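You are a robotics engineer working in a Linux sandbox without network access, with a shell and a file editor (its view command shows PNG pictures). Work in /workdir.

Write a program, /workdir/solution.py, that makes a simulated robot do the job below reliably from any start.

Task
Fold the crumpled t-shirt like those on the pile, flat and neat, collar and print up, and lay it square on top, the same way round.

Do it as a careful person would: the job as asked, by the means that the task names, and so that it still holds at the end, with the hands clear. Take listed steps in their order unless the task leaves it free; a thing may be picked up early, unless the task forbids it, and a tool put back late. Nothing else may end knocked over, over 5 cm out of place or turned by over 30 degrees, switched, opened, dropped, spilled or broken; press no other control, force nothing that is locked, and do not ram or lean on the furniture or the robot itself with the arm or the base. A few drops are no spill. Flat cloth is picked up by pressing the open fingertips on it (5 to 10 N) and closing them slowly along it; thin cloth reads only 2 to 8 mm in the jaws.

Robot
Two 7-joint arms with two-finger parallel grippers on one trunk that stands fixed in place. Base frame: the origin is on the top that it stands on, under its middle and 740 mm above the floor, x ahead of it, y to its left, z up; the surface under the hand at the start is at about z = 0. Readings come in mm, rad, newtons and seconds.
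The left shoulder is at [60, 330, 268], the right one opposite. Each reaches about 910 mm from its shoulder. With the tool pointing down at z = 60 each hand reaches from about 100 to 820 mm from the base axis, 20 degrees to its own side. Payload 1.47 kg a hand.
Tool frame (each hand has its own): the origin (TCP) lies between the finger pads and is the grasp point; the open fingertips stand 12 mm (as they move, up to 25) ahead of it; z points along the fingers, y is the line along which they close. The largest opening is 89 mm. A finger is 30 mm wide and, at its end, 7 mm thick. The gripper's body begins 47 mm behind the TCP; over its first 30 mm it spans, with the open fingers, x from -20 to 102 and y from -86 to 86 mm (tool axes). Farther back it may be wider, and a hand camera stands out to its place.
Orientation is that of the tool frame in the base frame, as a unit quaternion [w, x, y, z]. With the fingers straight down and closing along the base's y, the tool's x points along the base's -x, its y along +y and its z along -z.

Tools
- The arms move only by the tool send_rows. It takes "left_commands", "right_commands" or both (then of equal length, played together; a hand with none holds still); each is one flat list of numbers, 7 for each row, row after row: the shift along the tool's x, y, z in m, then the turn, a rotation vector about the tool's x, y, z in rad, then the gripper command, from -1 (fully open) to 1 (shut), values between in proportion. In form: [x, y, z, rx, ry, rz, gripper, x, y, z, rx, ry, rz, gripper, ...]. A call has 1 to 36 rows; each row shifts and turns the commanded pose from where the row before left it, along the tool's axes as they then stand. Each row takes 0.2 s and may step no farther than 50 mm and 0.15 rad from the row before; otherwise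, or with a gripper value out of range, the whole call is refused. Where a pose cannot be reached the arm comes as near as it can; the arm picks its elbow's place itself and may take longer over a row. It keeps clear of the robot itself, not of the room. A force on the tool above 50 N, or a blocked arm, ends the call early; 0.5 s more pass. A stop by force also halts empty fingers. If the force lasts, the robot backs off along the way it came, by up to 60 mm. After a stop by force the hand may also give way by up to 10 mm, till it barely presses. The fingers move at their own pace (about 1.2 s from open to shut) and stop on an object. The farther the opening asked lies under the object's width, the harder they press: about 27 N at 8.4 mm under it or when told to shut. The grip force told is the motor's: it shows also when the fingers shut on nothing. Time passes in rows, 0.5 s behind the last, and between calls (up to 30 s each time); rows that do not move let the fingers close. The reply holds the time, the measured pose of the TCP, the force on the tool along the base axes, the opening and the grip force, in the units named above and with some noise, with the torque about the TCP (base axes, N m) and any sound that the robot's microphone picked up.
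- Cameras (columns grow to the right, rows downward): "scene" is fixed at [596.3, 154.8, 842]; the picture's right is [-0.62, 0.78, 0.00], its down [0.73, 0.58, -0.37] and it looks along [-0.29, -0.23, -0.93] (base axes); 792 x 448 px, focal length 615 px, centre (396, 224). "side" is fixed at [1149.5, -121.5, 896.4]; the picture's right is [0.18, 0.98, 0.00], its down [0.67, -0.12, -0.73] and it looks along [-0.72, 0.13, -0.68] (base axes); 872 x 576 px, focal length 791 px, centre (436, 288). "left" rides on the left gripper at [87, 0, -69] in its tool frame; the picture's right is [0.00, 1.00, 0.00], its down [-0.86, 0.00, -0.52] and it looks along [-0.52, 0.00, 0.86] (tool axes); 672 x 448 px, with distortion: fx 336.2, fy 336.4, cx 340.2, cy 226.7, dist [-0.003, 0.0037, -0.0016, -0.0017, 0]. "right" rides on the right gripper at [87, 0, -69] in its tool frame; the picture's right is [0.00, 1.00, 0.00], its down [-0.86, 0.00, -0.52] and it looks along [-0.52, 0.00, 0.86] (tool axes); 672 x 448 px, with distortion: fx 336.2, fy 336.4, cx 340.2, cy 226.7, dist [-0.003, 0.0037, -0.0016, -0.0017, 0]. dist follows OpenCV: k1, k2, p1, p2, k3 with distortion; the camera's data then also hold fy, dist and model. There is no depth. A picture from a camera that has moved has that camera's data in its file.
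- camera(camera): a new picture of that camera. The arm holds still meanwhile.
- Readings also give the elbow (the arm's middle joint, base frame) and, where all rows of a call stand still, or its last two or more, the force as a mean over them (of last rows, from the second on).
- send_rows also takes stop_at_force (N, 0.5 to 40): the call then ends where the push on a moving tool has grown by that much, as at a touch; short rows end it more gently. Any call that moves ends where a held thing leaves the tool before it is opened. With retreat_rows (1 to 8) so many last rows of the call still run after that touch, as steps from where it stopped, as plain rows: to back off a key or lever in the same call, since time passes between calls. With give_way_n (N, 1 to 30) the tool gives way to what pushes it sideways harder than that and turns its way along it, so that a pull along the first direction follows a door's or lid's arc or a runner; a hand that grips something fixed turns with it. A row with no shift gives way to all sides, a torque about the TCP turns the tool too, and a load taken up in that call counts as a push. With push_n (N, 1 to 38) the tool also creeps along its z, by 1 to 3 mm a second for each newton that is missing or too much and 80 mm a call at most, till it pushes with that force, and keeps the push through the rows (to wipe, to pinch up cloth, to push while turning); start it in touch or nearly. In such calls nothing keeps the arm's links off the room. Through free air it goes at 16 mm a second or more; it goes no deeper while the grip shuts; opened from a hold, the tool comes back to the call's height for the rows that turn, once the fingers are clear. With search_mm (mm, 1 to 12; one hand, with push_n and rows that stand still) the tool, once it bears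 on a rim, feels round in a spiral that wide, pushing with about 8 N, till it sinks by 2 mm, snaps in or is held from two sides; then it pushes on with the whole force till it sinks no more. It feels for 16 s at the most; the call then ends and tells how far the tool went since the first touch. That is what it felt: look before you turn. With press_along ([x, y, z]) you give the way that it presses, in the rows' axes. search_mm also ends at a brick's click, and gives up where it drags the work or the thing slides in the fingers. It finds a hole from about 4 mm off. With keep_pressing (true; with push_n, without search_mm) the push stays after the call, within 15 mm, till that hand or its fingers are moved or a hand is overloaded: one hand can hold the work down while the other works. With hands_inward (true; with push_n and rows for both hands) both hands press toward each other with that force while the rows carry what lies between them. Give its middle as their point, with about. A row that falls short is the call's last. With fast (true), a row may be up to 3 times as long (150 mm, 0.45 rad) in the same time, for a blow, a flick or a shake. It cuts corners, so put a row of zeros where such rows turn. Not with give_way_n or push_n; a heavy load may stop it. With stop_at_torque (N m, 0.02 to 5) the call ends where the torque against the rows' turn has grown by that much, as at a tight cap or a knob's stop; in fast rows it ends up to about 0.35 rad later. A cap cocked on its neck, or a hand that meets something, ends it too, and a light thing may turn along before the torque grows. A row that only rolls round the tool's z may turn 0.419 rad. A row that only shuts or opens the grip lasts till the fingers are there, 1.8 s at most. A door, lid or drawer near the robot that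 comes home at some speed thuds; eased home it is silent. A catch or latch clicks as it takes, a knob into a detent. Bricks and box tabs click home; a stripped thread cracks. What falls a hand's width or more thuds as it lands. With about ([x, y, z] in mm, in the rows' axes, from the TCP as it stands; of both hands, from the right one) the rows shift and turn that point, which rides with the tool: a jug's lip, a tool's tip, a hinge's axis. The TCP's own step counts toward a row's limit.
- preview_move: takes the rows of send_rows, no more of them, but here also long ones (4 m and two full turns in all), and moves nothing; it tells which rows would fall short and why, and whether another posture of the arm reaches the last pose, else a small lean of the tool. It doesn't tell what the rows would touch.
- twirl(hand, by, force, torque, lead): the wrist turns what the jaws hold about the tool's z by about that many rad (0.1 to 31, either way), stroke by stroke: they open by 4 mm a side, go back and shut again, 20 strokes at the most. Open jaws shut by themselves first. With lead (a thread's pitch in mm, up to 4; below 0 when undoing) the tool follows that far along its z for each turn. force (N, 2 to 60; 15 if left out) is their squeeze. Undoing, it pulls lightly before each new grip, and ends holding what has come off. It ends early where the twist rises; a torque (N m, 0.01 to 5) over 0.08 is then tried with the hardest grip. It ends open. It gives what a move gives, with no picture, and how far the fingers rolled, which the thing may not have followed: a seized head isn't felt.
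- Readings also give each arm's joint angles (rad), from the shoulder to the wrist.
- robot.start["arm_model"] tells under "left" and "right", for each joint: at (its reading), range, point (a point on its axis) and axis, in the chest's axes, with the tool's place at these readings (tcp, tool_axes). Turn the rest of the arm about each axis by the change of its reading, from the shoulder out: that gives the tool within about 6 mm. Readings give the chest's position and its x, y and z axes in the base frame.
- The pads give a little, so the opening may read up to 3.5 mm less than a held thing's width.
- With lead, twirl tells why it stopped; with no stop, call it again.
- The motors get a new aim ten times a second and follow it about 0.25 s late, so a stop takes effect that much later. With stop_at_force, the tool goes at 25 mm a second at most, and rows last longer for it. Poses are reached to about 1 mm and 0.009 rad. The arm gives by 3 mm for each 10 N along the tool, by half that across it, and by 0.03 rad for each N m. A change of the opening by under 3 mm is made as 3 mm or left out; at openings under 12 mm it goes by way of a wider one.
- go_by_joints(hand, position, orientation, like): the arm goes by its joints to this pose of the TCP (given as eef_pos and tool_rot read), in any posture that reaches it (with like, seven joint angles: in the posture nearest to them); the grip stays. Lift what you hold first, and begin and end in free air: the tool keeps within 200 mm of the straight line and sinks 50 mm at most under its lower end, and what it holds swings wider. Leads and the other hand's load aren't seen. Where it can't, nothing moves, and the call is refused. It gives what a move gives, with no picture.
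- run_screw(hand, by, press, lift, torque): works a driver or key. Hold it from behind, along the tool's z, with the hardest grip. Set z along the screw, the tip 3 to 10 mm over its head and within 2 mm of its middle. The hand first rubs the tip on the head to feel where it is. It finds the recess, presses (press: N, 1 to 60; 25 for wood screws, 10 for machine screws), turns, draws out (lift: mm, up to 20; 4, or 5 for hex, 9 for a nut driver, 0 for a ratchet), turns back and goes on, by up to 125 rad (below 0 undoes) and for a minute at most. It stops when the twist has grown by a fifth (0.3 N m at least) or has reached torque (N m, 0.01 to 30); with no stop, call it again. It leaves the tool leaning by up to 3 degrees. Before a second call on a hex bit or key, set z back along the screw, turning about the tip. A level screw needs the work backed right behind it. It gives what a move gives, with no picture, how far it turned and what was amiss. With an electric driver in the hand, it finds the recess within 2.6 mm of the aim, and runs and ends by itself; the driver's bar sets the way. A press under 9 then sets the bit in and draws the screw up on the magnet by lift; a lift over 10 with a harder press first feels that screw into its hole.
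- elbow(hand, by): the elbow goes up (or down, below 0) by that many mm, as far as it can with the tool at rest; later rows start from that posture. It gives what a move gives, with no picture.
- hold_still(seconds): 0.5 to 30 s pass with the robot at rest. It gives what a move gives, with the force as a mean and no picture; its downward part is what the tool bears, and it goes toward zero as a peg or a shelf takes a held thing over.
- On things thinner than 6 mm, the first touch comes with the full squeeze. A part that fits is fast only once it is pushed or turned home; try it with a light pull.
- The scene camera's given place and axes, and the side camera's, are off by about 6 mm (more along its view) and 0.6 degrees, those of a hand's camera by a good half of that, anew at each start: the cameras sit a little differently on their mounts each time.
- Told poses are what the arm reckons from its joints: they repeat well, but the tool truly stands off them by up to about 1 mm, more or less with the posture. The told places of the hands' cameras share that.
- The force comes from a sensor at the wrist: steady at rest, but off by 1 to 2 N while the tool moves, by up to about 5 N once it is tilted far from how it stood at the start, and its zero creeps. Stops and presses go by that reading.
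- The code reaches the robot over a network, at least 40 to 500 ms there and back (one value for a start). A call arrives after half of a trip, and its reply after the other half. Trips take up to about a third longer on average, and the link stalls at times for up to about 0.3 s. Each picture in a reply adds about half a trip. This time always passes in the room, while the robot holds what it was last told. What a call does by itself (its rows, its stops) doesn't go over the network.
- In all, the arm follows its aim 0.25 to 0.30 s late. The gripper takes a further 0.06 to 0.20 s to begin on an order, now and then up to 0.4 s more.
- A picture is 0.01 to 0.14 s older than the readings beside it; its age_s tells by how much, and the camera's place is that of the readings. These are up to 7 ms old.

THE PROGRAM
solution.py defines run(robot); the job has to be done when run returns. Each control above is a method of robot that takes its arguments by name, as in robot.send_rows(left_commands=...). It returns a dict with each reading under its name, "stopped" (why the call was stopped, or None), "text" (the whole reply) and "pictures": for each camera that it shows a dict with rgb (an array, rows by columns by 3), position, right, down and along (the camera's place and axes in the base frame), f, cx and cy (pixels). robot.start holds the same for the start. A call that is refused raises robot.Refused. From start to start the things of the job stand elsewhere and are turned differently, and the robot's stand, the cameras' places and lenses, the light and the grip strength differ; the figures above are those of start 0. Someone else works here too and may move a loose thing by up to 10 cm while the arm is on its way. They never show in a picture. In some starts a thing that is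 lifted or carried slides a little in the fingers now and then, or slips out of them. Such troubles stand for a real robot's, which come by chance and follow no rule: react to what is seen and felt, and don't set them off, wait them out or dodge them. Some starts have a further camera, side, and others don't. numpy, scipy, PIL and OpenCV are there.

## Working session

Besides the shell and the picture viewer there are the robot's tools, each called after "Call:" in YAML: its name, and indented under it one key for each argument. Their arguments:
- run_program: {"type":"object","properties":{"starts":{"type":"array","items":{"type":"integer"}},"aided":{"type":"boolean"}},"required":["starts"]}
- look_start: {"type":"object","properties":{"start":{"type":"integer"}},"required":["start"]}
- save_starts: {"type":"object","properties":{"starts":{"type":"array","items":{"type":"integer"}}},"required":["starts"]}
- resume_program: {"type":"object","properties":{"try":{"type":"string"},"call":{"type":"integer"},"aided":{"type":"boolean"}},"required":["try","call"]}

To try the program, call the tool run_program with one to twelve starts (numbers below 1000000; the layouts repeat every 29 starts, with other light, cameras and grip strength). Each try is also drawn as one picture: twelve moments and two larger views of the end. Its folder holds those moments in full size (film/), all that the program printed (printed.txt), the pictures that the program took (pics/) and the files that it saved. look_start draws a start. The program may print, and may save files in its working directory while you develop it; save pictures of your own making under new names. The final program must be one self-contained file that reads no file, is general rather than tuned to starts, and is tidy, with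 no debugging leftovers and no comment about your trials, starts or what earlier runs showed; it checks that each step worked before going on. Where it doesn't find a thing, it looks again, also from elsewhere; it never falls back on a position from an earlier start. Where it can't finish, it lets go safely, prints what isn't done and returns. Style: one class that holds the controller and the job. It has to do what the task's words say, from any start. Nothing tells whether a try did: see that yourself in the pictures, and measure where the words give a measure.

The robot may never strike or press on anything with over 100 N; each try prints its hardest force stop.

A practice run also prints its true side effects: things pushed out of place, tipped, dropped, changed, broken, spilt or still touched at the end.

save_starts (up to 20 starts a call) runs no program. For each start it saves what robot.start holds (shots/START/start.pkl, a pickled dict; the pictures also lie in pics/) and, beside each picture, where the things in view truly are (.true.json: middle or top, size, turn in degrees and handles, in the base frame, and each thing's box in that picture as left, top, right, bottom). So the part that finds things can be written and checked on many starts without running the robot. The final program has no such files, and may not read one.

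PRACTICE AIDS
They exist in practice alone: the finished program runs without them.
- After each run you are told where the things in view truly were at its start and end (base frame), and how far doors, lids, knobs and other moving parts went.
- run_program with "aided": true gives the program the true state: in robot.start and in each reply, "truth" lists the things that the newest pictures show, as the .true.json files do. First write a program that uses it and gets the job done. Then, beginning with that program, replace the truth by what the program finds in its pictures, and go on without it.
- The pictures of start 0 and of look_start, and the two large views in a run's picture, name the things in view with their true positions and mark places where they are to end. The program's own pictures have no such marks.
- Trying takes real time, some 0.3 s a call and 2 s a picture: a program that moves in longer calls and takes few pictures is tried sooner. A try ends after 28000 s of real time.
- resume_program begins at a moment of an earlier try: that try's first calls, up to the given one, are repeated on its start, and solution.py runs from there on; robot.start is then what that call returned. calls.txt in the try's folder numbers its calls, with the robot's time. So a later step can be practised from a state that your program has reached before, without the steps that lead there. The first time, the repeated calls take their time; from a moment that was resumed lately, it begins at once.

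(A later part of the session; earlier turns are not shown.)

View /tmp/a.png

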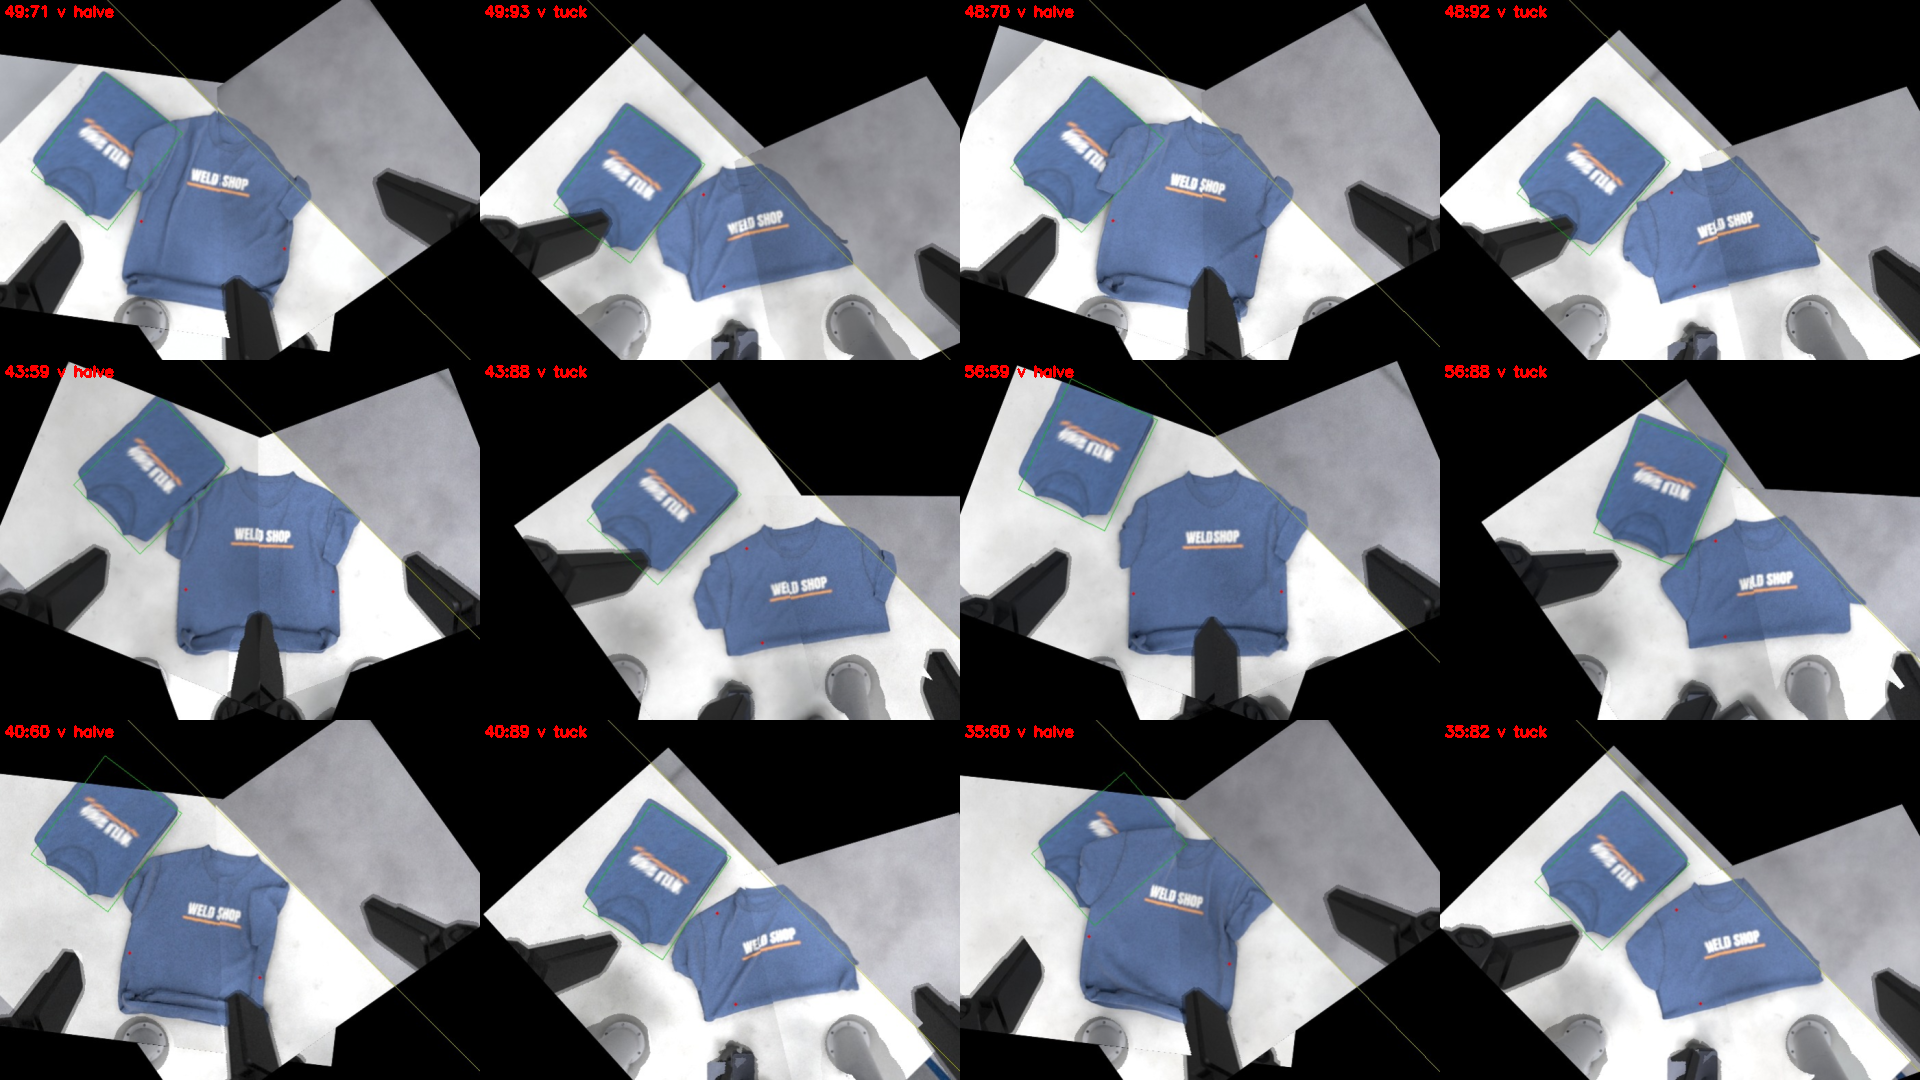

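View /tmp/c.png

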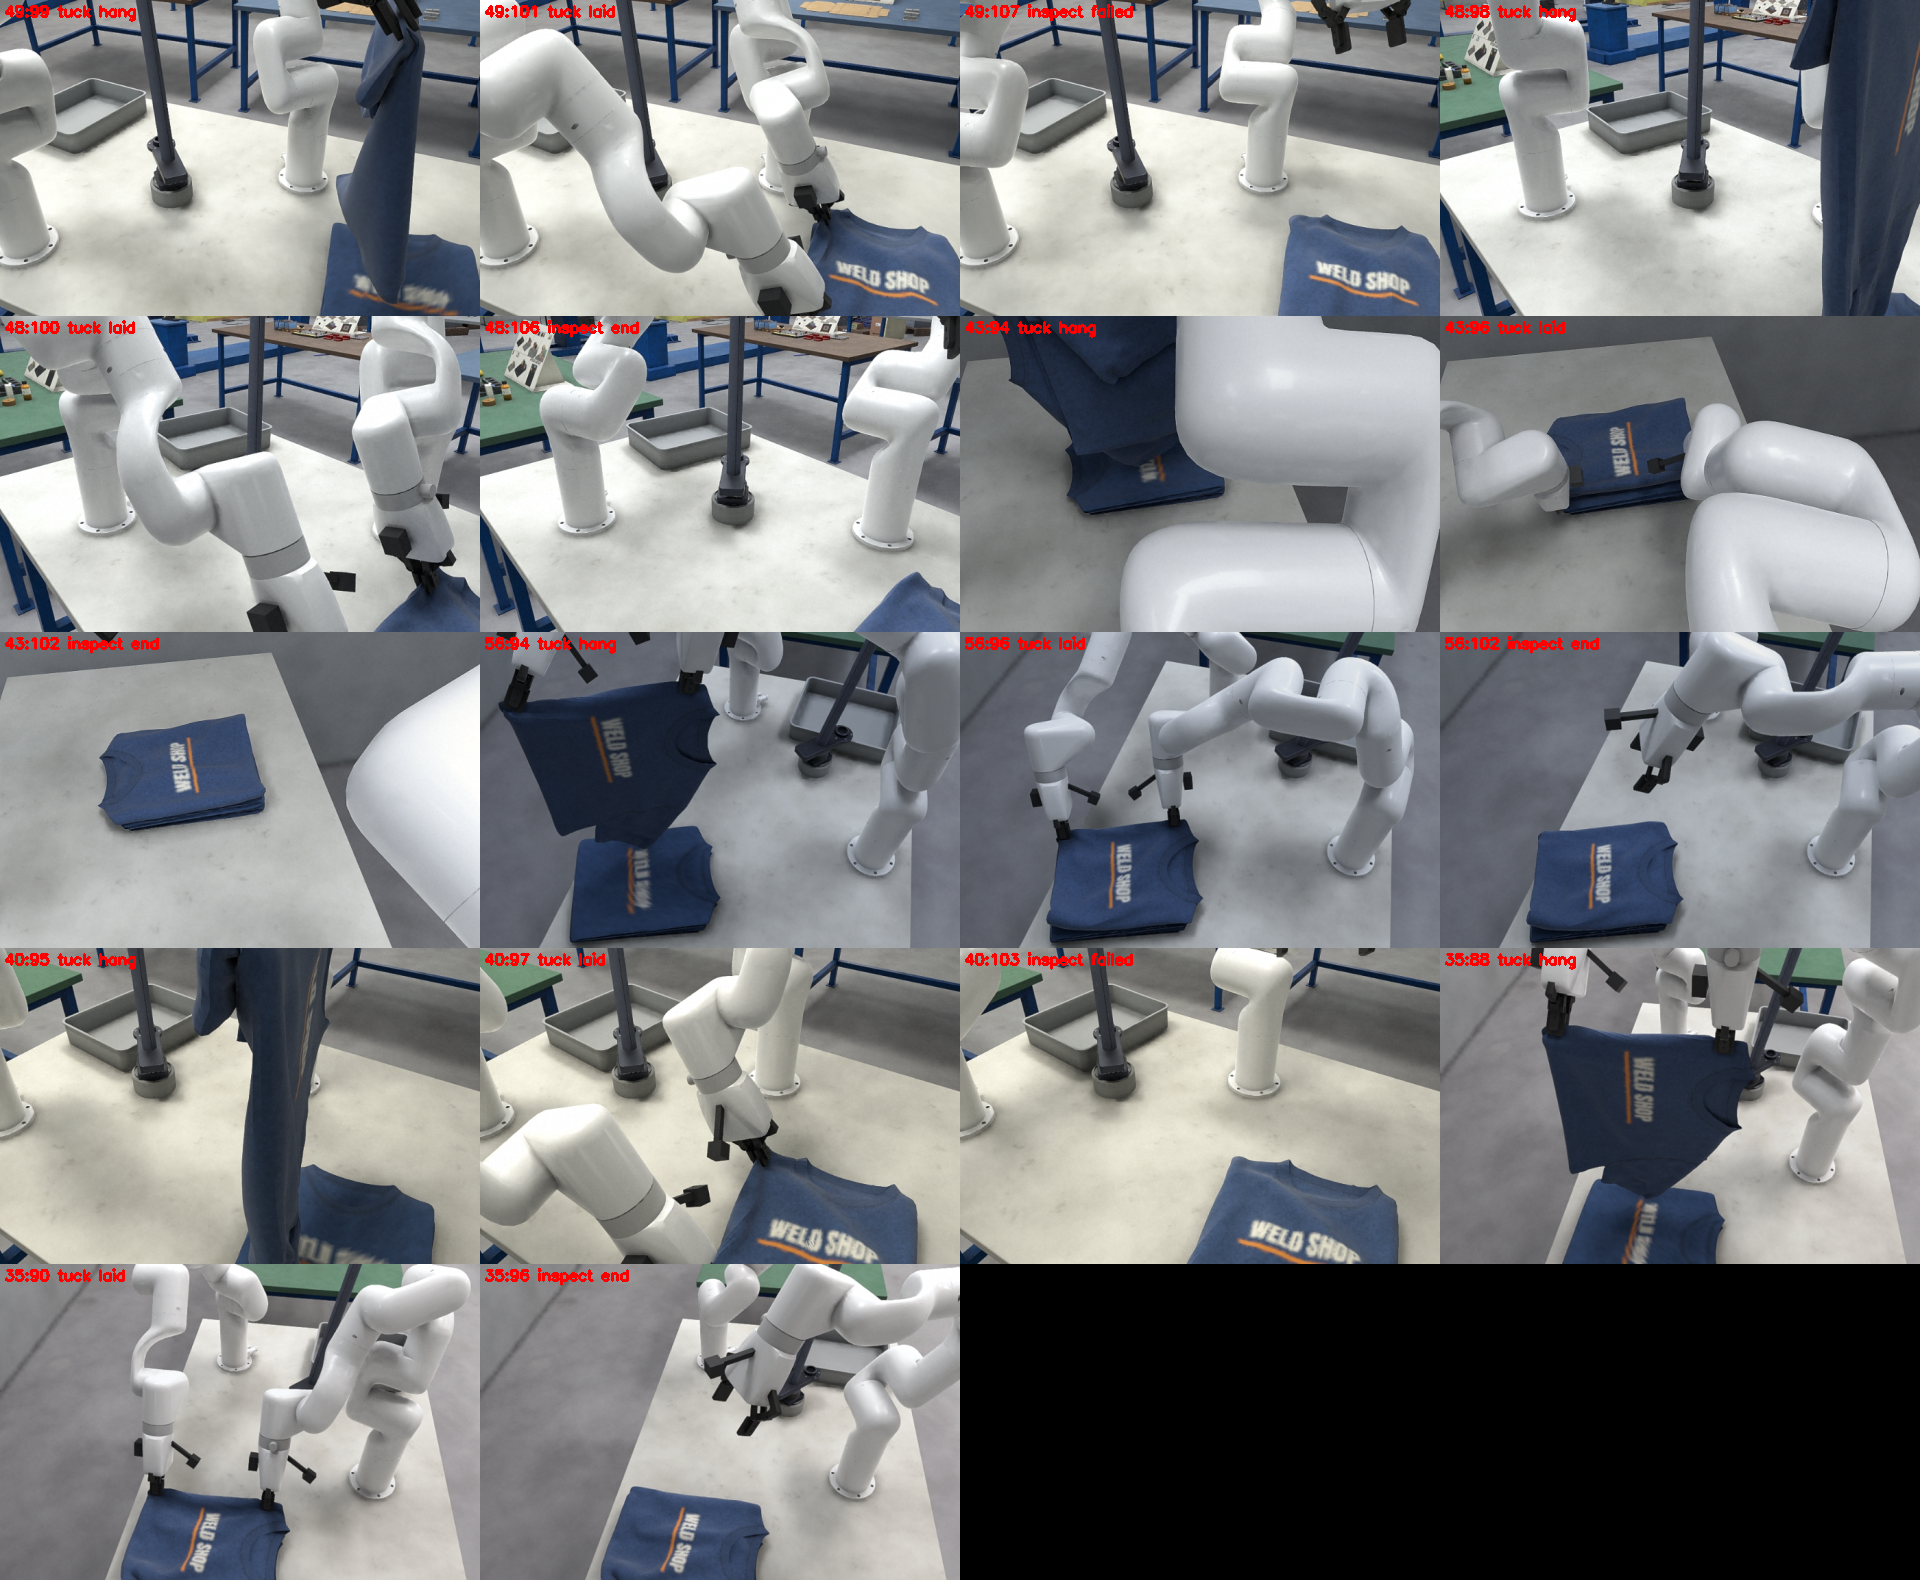

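```bash
cd /workdir; ls; ls w; wc -l w/main.py; sed -n 1,420p w/main.py
```

```text
dev
pics
runs
shots
solution.py
start0
w
a.txt
b.txt
build.sh
core.py
dev.py
ed.py
exp1.py
kin_open.py
kin_test.py
m.png
main.py
main_v1.py
main_v2.py
main_v3.py
main_v4.py
main_v5.py
main_v6.py
main_v7.py
mk.sh
mock
mock.py
sites.py
var.py
var_v2.py
1137 w/main.py
"""Fold the crumpled t-shirt and lay it on the pile.

The shirt is opened by its lowest tips, laid out by its hem and halved. Then it is hung from one crease and laid on the
pile with both sides turned under. Each of these is a pinch, a taut hang and a drape. A pile that one hand can't reach
across is slid toward that hand for the last step, and slid back afterwards.

Places in the plane are complex numbers x + iy in mm. A frame is (origin, unit direction); a shirt's frame starts on
the orange line of its print and points to the collar. A hand's state is [x, y, z, heading, lean x, lean y]: where
its fingertips are, and how it is rolled and tilted, in degrees.
"""
import cv2
import numpy as np
from scipy import ndimage
from scipy.spatial.transform import Rotation

HANDS = ("left", "right")
UP = np.array([0.0, 0.0, 1.0])
TIP = 24.0              # fingertips ahead of the TCP
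OPEN = 89.0             # widest opening
PATIENCE = 900.0        # seconds after which no new attempt is begun
ATTEMPTS = 10
TROUBLE = (RuntimeError, ValueError, IndexError, ArithmeticError)

# The shirt in its own frame.
COLLAR, SHOULDER, FOLD, HEM = 225.0, 187.0, -135.0, -460.0
SIDE, SLEEVE = 230.0, 365.0
CREASE = 139.0          # from the middle to where a side is turned under

DIAGONAL, SHORT = 675.0, 560.0   # both sleeves are between these distances apart; a sleeve and a hem corner are not

# The pile in the frame of its top shirt.
PILE_MIDDLE, PILE_LENGTH, PILE_WIDTH, PILE_TOP = 40.0, 360.0, 280.0, 40.0
ROOM = 1110.0           # the least sum of the distances from the robot to the table's edge and to the pile

# Folding it onto the pile.
CENTRE = 11.0           # the drape is aimed this far aside, since the cloth falls short of the hands
BEYOND = 12.0           # how far the hands go past the far crease
REACH = 908.0           # of the fingertips from the shoulder, with the hand leaning


def unit(angle):
    return np.exp(1j * np.radians(angle))


def azimuth(place):
    return np.degrees(np.angle(place))


def wrap(angle):
    return (angle + 180.0) % 360.0 - 180.0


def norm(vector):
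    return np.linalg.norm(vector, axis=-1)


def flat(point):
    point = np.asarray(point, float)
    return point[..., 0] + 1j * point[..., 1]


def solid(place, z):
    return np.stack(np.broadcast_arrays(np.real(place), np.imag(place), z), -1)


def stance(place, z, heading, lean=0j):
    return np.stack(np.broadcast_arrays(np.real(place), np.imag(place), z, heading, np.real(lean), np.imag(lean)), -1)


def patch(x0, x1, y0, y1, step):
    """A grid of places."""
    return np.arange(x0, x1 + 1e-6, step)[:, None] + 1j * np.arange(y0, y1 + 1e-6, step)


def world(frame, local):
    return frame[0] + frame[1] * local


def local(frame, place):
    return (place - frame[0]) / frame[1]


def excess(amount):
    """A cost that is nil below zero and grows ever faster above."""
    return np.maximum(amount, 0) ** 2 / 40


def other(hand):
    return HANDS[hand == "left"]


class ShirtFolder:
    """The controller and the job. A step that doesn't work raises RuntimeError."""

    def __init__(self, robot):
        self.robot = robot
        self.now = robot.start
        self.grip = dict.fromkeys(HANDS, OPEN)
        chest = np.array(robot.start["chest axes"], float).T
        models = robot.start["arm_model"]
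        self.shoulder = {h: chest @ models[h]["point"][0] + robot.start["chest position"] for h in HANDS}
        self.sense = {h: np.sign(models[h]["axis"][0][2]) for h in HANDS}
        self.white, self.views = {}, []
        self.pile = None        # frame of the pile's top shirt
        self.home = None        # frame from which the pile was slid away, as long as it isn't back
        self.leeway = 0.0       # how far the pile has to give way while the shirt is opened
        self.brink = None       # frame on the table's far edge, pointing outward
        self.middle = 380 + 0j  # the middle of the free part of the table
        self.shirt = None       # frame in which the shirt was last laid
        self.stacked = False    # whether the shirt has been brought over the pile

    def call(self, name, **arguments):
        try:
            reply = getattr(self.robot, name)(**arguments)
        except self.robot.Refused as refusal:
            raise RuntimeError(f"{name} was refused: {refusal}") from None
        if "left_eef_pos" in reply:
            self.now = reply
        return reply

    # ------------------------------------------------------------------ the arms' geometry

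    def axes(self, hand):
        w, x, y, z = self.now[hand + "_tool_rot"]
        return Rotation.from_quat([x, y, z, w])

    def tip(self, hand):
        return np.array(self.now[hand + "_eef_pos"], float) + self.axes(hand).apply(TIP * UP)

    def width(self, hand):
        return self.now[hand + "_width"]

    def holds(self, hand):
        return self.grip[hand] == 0 and self.width(hand) > 0.8

    def bearing(self, hand, place):
        return azimuth(place - flat(self.shoulder[hand]))

    def state(self, hand):
        axes, tip = self.axes(hand), self.tip(hand)
        z = axes.apply(UP)
        lean = unit(azimuth(flat(z))) * np.degrees(np.arccos(np.clip(-z[2], -1, 1)))
        heading = azimuth(flat((self.tilt(lean).inv() * axes).apply([1, 0, 0])))
        bearing = self.bearing(hand, flat(tip))
        return stance(flat(tip), tip[2], bearing + wrap(heading - bearing), lean)

    @staticmethod
    def tilt(lean):
        return Rotation.from_rotvec(solid(-1j * lean, 0), degrees=True)

    def poses(self, states):
        """The TCP's positions and rotations."""
        roll = Rotation.from_euler("zx", np.c_[-states[:, 3], np.full(len(states), 180)], degrees=True)
        axes = self.tilt(flat(states[:, 4:])) * roll
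        return states[:, :3] - axes.apply(TIP * UP), axes

    def wrist(self, hand, states):
        """Where the wrist joint and the flange are."""
        lean = flat(states[..., 4:]) * np.pi / 180
        z = solid(lean * np.sinc(abs(lean) / np.pi), -np.cos(abs(lean)))
        flange = states[..., :3] - (247 + TIP) * z
        offset = np.cross(z, solid(unit(self.bearing(hand, flat(states[..., :3] - 100 * z)) + 90), 0))
        return flange - 76 * offset / np.maximum(norm(offset), 1e-6)[..., None], flange

    def strain(self, hand, states):
        """By how many mm the wrist is outside the shell in which the arm moves freely."""
        d = self.wrist(hand, states)[0] - self.shoulder[hand]
        return (np.maximum(norm(d) - 622, 0) + np.maximum(205 - norm(d), 0)
                + np.maximum(np.minimum(150 - abs(flat(d)), 260 - d[..., 2]), 0))

    def reachable(self, hand, states):
        """The states with as much lean added, away from the shoulder or toward it, as the reach asks."""
        states = np.array(states, float, ndmin=2)
        extra = np.arange(-35.0, 120.0)
        options = states[:, None] + stance(0j, 0, 0, extra * unit(self.bearing(hand, flat(states)))[:, None])
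        return options[np.arange(len(states)), np.argmin(self.strain(hand, options) + 0.25 * abs(extra), 1)]

    def body(self, hand, states, elbow=None):
        """Centres and radii of spheres that cover the arm; the last four are the gripper."""
        tcp, axes = self.poses(states)
        wrist, flange = self.wrist(hand, states)
        shoulder = np.broadcast_to(self.shoulder[hand], wrist.shape)
        if elbow is None:
            d = wrist - shoulder
            reach = np.minimum(norm(d), 648)
            bend = np.arccos(np.clip((298 ** 2 + reach ** 2 - 351 ** 2) / (2 * 298 * reach), -1, 1))
            pitch = np.arctan2(d[:, 2], abs(flat(d))) + bend
            elbow = shoulder + 298 * solid(unit(azimuth(flat(d))) * np.cos(pitch), np.sin(pitch))
        links = ((shoulder * [1, 1, 0.1], shoulder, 4, 66), (shoulder, elbow, 5, 68), (elbow, wrist, 6, 58),
                 (flange, flange + (tcp - flange) * 0.62, 4, 46))
        spheres = [(a + (b - a) * t, radius) for a, b, count, radius in links for t in np.linspace(0, 1, count)]
        spheres += [(tcp + axes.apply(point), 31) for point in ((0, 45, -55), (0, -45, -55), (76, 0, -70), (0, 0, 0))]
        return np.stack([centre for centre, _ in spheres], 1), np.array([radius for _, radius in spheres])

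    def gap(self, left, right):
        """The gap between the arms for each pair of states."""
        (a, ra), (b, rb) = self.body("left", left), self.body("right", right)
        return (norm(a[:, :, None] - b[:, None]) - ra[:, None] - rb).min((1, 2))

    def clearance(self, left, right):
        """The gap between the arms, or between one of them and the mast, whichever is less."""
        gap = self.gap(left, right)
        for centres, radii in (self.body("left", left), self.body("right", right)):
            gap = np.minimum(gap, (abs(flat(centres)) - radii - np.where(centres[..., 2] < 130, 35, 0)).min(1))
        return gap

    def depth(self, states, opening):
        """How far the lowest part of a tilted gripper lies under the middle of its fingertips."""
        parts = [(x, y * side, z) for side in (1, -1) for x, y, z in (
            (15, opening / 2 + 7, 0), (-15, opening / 2 + 7, 0), (102, 25, -71), (-20, 50 + 0.4 * opening, -71),
            (20, 50 + 0.4 * opening, -71), (-46, 0, -150))]
        return -(self.poses(states)[1].as_matrix()[:, 2] @ np.transpose(parts)).min(1)

    # ------------------------------------------------------------------ motion

    def tracks(self, paths, step):
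        """Cut the hands' paths through their way points into rows that they run together."""
        last = {h: self.state(h) for h in paths}
        tracks = {h: [] for h in paths}
        for k in range(max(map(len, paths.values()))):
            dense, effort = {}, 1e-6
            for h, path in paths.items():
                goal = np.array(path[min(k, len(path) - 1)], float)
                bearing = self.bearing(h, flat(goal))
                goal[3] = bearing + wrap(goal[3] - bearing)
                dense[h] = self.reachable(h, np.linspace(last[h], goal, 41))
                dense[h][0] = tracks[h][-1][-1] if k else last[h]
                last[h] = goal
                tcp, axes = self.poses(dense[h])
                turns = (axes[:-1].inv() * axes[1:]).magnitude()
                effort = np.maximum(effort, np.maximum(norm(np.diff(tcp, axis=0)) / step, turns / 0.14))
            effort = np.r_[0, np.cumsum(effort)]
            marks = np.linspace(0, effort[-1], int(np.ceil(effort[-1])) + 1)[1:]
            for h in paths:
                tracks[h].append(np.stack([np.interp(marks, effort, column) for column in dense[h].T], 1))
        return {h: np.vstack(parts) for h, parts in tracks.items()}

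    def rows(self, hand, track):
        here, turned, rows = np.array(self.now[hand + "_eef_pos"], float), self.axes(hand), []
        tcp, axes = self.poses(track)
        for k in range(len(track)):
            shift, turn = turned.inv().apply(tcp[k] - here), (turned.inv() * axes[k]).as_rotvec()
            shift, turn = shift * min(1, 49.8 / (norm(shift) + 1e-9)), turn * min(1, 0.149 / (norm(turn) + 1e-9))
            rows += [*shift / 1000, *turn, 1 - 2 * self.grip[hand] / OPEN]
            here, turned = here + turned.apply(shift), turned * Rotation.from_rotvec(turn)
        return [float(value) for value in rows]

    def move(self, paths, step=47.0, rest=0, slack=15.0, **options):
        """Run the hands through their way points, skipping rows that fall short; they must end within slack mm."""
        tracks = {h: np.vstack([t] + [t[-1]] * rest) for h, t in self.tracks(paths, step).items()}
        gaps = self.gap(*np.broadcast_arrays(*(tracks.get(h, self.state(h)[None]) for h in HANDS)))
        if gaps.min() < min(gaps[0], 0) - 15:
            raise RuntimeError("the arms would meet")
        for _ in range(10):
            part = {h: track[:35] for h, track in tracks.items()}
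            reply = self.call("send_rows", **{h + "_commands": self.rows(h, t) for h, t in part.items()}, **options)
            for h in HANDS:
                if self.grip[h] == 0 and not self.holds(h):
                    self.grip[h] = 60
                    raise RuntimeError(f"the cloth left the {h} hand")
            if reply["stopped"]:
                if "stop_at_force" in options:
                    return
                raise RuntimeError("a move was stopped: " + reply["stopped"])
            misses = np.max([norm((t - self.state(h)) * [1, 1, 1, 2, 2, 2]) for h, t in part.items()], 0)
            done = len(misses) if misses[-1] < 10 else np.argmin(misses) + 2
            if done >= len(next(iter(tracks.values()))):
                break
            tracks = {h: track[done:] for h, track in tracks.items()}
        if max(norm(self.tip(h) - track[-1, :3]) for h, track in tracks.items()) > slack:
            raise RuntimeError("a hand fell short of its goal")

    def routes(self, hand, start, goal):
        """Ways from one state to another in three legs: straight, early, late, and round, back or over something."""
        goal = goal + stance(0j, 0, self.bearing(hand, flat(goal)) + wrap(goal[3] - self.bearing(hand, flat(goal))) - goal[3])
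        rise, back = stance(0j, goal[2] - start[2], 0), stance(-130 * unit(self.bearing(hand, flat(start))), 0, 0)
        aside, above = stance(150j if hand == "left" else -150j, 0, 0), stance(0j, 170, 0)
        vias = [np.linspace(start, goal, 4)[1:3], (goal, goal), (start, start), (start + rise, goal), (start, goal - rise)]
        vias += [pair for shift in (aside, back, aside + back, above) for pair in ((start + shift, goal + shift), (start + shift, start + shift + rise))]
        return np.array([[start, *pair, goal] for pair in vias])

    def detour(self, starts, goals):
        """Way points for hands that go to these goals: the shortest on which the arms keep clear of each other."""
        routes, states, costs = {}, {}, {}
        for h in HANDS:
            routes[h] = self.routes(h, starts[h], goals[h]) if h in goals else np.tile(starts[h], (1, 4, 1))
            states[h] = np.linspace(routes[h][:, :-1], routes[h][:, 1:], 6, axis=2).reshape(-1, 6)
            states[h] = self.reachable(h, states[h]).reshape(len(routes[h]), -1, 6)
            cramped = self.strain(h, states[h]) + np.maximum(170 - abs(flat(states[h])), 0)
            costs[h] = 0.02 * norm(np.diff(routes[h][..., :3], axis=1)).sum(1) + cramped.max(1) + np.arange(len(cramped))
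        i, j = np.indices((len(costs["left"]), len(costs["right"]))).reshape(2, -1)
        left, right = states["left"][i], states["right"][j]
        gap = self.gap(left.reshape(-1, 6), right.reshape(-1, 6)).reshape(len(i), -1)
        span = norm(left[..., :3] - right[..., :3]) * all(map(self.holds, HANDS))
        crush = np.maximum(min(35, gap[0, 0], gap[0, -1]) - gap.min(1), 0)
        k = np.argmin(costs["left"][i] + costs["right"][j] + 2 * crush + np.maximum(span.max(1) - max(*span[0, [0, -1]], 350), 0))
        return {h: list(routes[h][index[k], 1 if k else 3:]) for h, index in zip(HANDS, (i, j)) if h in goals}

    def travel(self, paths, **options):
        """Move through free air, with detours between the way points where the arms are in each other's way."""
        last, ways = {h: self.state(h) for h in HANDS}, {h: [] for h in paths}
        for goals in zip(*paths.values()):
            for h, points in self.detour(last, dict(zip(paths, goals))).items():
                ways[h] += points
                last[h] = points[-1]
        self.move(ways, **options)

    def fingers(self, hands, openings, **options):
        """Set the fingers to one opening after the other, with the hands at rest."""
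        rows = [float(value) for opening in openings for value in (0, 0, 0, 0, 0, 0, 1 - 2 * opening / OPEN)]
        self.grip.update(dict.fromkeys(hands, openings[-1]))
        self.call("send_rows", **{h + "_commands": rows for h in hands}, **options)

    def unwind(self, hand):
        """Go by the joints to a lookout in front of the shoulder, with the elbow up and the wrist unwound."""
        goal = self.upright(hand, flat(self.shoulder[hand]) + 345 * unit(-17 if hand == "left" else 17), 520, 36)
        tcp, axes = self.poses(goal[None])
        like = np.array([np.radians(goal[3]) * self.sense[hand], 0, 0, 1.7, 0, 1, 0])
        self.call("go_by_joints", hand=hand, position=tcp[0].tolist(),
                  orientation=np.roll(axes.as_quat()[0], 1).tolist(), like=like.tolist())

    def wound(self, hand):
        joints = self.now[hand + "_joint angles"]
        return abs(joints[2]) > 1.1 or abs(joints[4]) > 1.5

    def upright(self, hand, place, z, lean=0.0):
        """The state with the wrist unwound and the fingers tilted away from the shoulder."""
        bearing = self.bearing(hand, place)
        return stance(place, z, bearing, lean * unit(bearing))

    def berth(self, hand):
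        """Where a hand waits."""
        return flat(self.shoulder[hand]) + 330 * unit(15 if hand == "left" else -15)

    def waiting(self, hand):
        return self.upright(hand, self.berth(hand), 470, 31)

    def make_way(self, hand):
        """Send the other hand to wait, so that this one can work alone. If it holds the shirt, it keeps it over the table."""
        idle = other(hand)
        self.travel({idle: [self.nook(idle, self.berth(idle), 720) if self.holds(idle) else self.waiting(idle)]}, slack=80)

    def pair(self):
        """The middle between the hands, the azimuth from the right to the left one and their distance."""
        left, right = flat(self.tip("left")), flat(self.tip("right"))
        return (left + right) / 2, 90 + wrap(azimuth(left - right) - 90), abs(left - right)

    @staticmethod
    def apart(places, distance):
        """The shifts that bring the hands from these places to at least this distance from each other."""
        middle = np.mean(list(places.values()))
        return {h: unit(azimuth(place - middle)) * max(distance / 2 - abs(place - middle), 0) * (len(places) - 1)
                for h, place in places.items()}

    def splay(self, angle, span):
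        """The leans of both hands that keep their bodies and cameras apart when their holds are close."""
        inward = np.array([-1, 1])
        facing = inward * unit(np.array([self.state(h)[3] for h in HANDS]) - self.pair()[1]).real
        return inward * unit(angle) * np.clip((210 - span) / 3, 0, 28) * (0.65 + 0.35 * facing)

    def carry(self, ways, **options):
        """Move both hands as one, through (middle, azimuth, distance, z, lean); the last two may be given per hand."""
        last = [*self.pair(), np.array([self.tip(h)[2] for h in HANDS]), ways[0][4]]
        twist = {h: self.state(h)[3] - last[1] for h in HANDS}
        paths = {h: [] for h in HANDS}
        for way in ways:
            count = int(abs(way[1] - last[1]) // 18) + 1
            for t in np.linspace(0, 1, count + 1)[1:]:
                middle, angle, span, heights, leans = (a + (b - a) * t for a, b in zip(last, way))
                for h, side, z, lean in np.broadcast(HANDS, (0.5, -0.5), heights, leans + self.splay(angle, span)):
                    place = middle + unit(angle) * span * side
                    bearing = self.bearing(h, place)
                    paths[h].append(stance(place, z, bearing + np.clip(angle + twist[h] - bearing, -155, 155), lean))
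            last = way
        self.move(paths, **options)

    # ------------------------------------------------------------------ pinching

    def stances(self, hand, place, floor, ridge, goal, turn):
        """Costs and states for pinching up a ridge of this azimuth, which is then turned and brought to the goal."""
        heading, skew, lean = (grid.ravel() for grid in np.meshgrid(
            [ridge, ridge + 180], [0, -20, 20, -40, 40], [-15, -8, 0, 10, 20, 30, 38, 45, 52]))
        bearing = self.bearing(hand, place)
        heading = bearing + wrap(heading + skew - bearing)
        states = stance(place, floor, heading, lean * unit(heading))
        roll = np.maximum(abs(heading - bearing), abs(heading + turn - self.bearing(hand, goal)))
        cost = 2 * abs(skew) + abs(lean) + 3 * self.strain(hand, states) + 0.1 * roll + 4 * np.maximum(roll - 150, 0)
        arrival = self.reachable(hand, stance(goal, PILE_TOP, heading + turn))
        return cost + np.maximum(self.depth(arrival, 34) - 20, 0), states

    def pinch(self, places, ridge, goals=None, opening=42.0, force=7.0, thickness=6.0, least=0.0):
        """Press the open fingertips on the cloth at these places and close them along it; tell where they hold it.

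        A hand that gets less than `least` mm of cloth tries again, a little farther in."""
        goals = goals or places
        turn = 0.0
        if len(places) == 2:
            turn = np.diff([wrap(azimuth(p["left"] - p["right"]) - 90) for p in (places, goals)])[0]
        costs, states = {}, {}
        for h in HANDS:
            costs[h], states[h] = np.zeros(1), self.state(h)[None]
            if h in places:
                floor = PILE_TOP * (self.on_pile(places[h]) > -25)
                cost, options = self.stances(h, places[h], floor, ridge, goals[h], turn)
                if len(places) == 2:
                    cost -= 15 * (unit(options[:, 3]) / unit(azimuth(places[h] - places[other(h)]))).real
                best = np.argsort(cost)[:24]
                costs[h], states[h] = cost[best], options[best]
        i, j = np.indices((len(costs["left"]), len(costs["right"]))).reshape(2, -1)
        gap = self.clearance(states["left"][i], states["right"][j])
        k = np.argmin(costs["left"][i] + costs["right"][j] + 0.3 * np.maximum(90 - gap, 0) + 5 * np.maximum(25 - gap, 0))
        todo, places = {h: states[h][index[k]] for h, index in zip(HANDS, (i, j)) if h in places}, dict(places)
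        for attempt in range(3):
            wide = min(opening + 12 * attempt, OPEN)
            self.grip.update(dict.fromkeys(todo, wide))
            shifts = self.apart({h: places[h] for h in todo}, 250)
            self.travel({h: [state + stance(shift, thickness + self.depth(state[None], wide)[0] + rise, 0)
                             for shift, rise in ((shifts[h], 65), (0j, 10))] for h, state in todo.items()})
            closing = [wide] * 5 + list(np.linspace(wide, 12, 1 + int((wide - 12) / 9.9))[1:]) + [0]
            if len(todo) == 2 and all(norm(state[4:]) < 12 for state in todo.values()):
```

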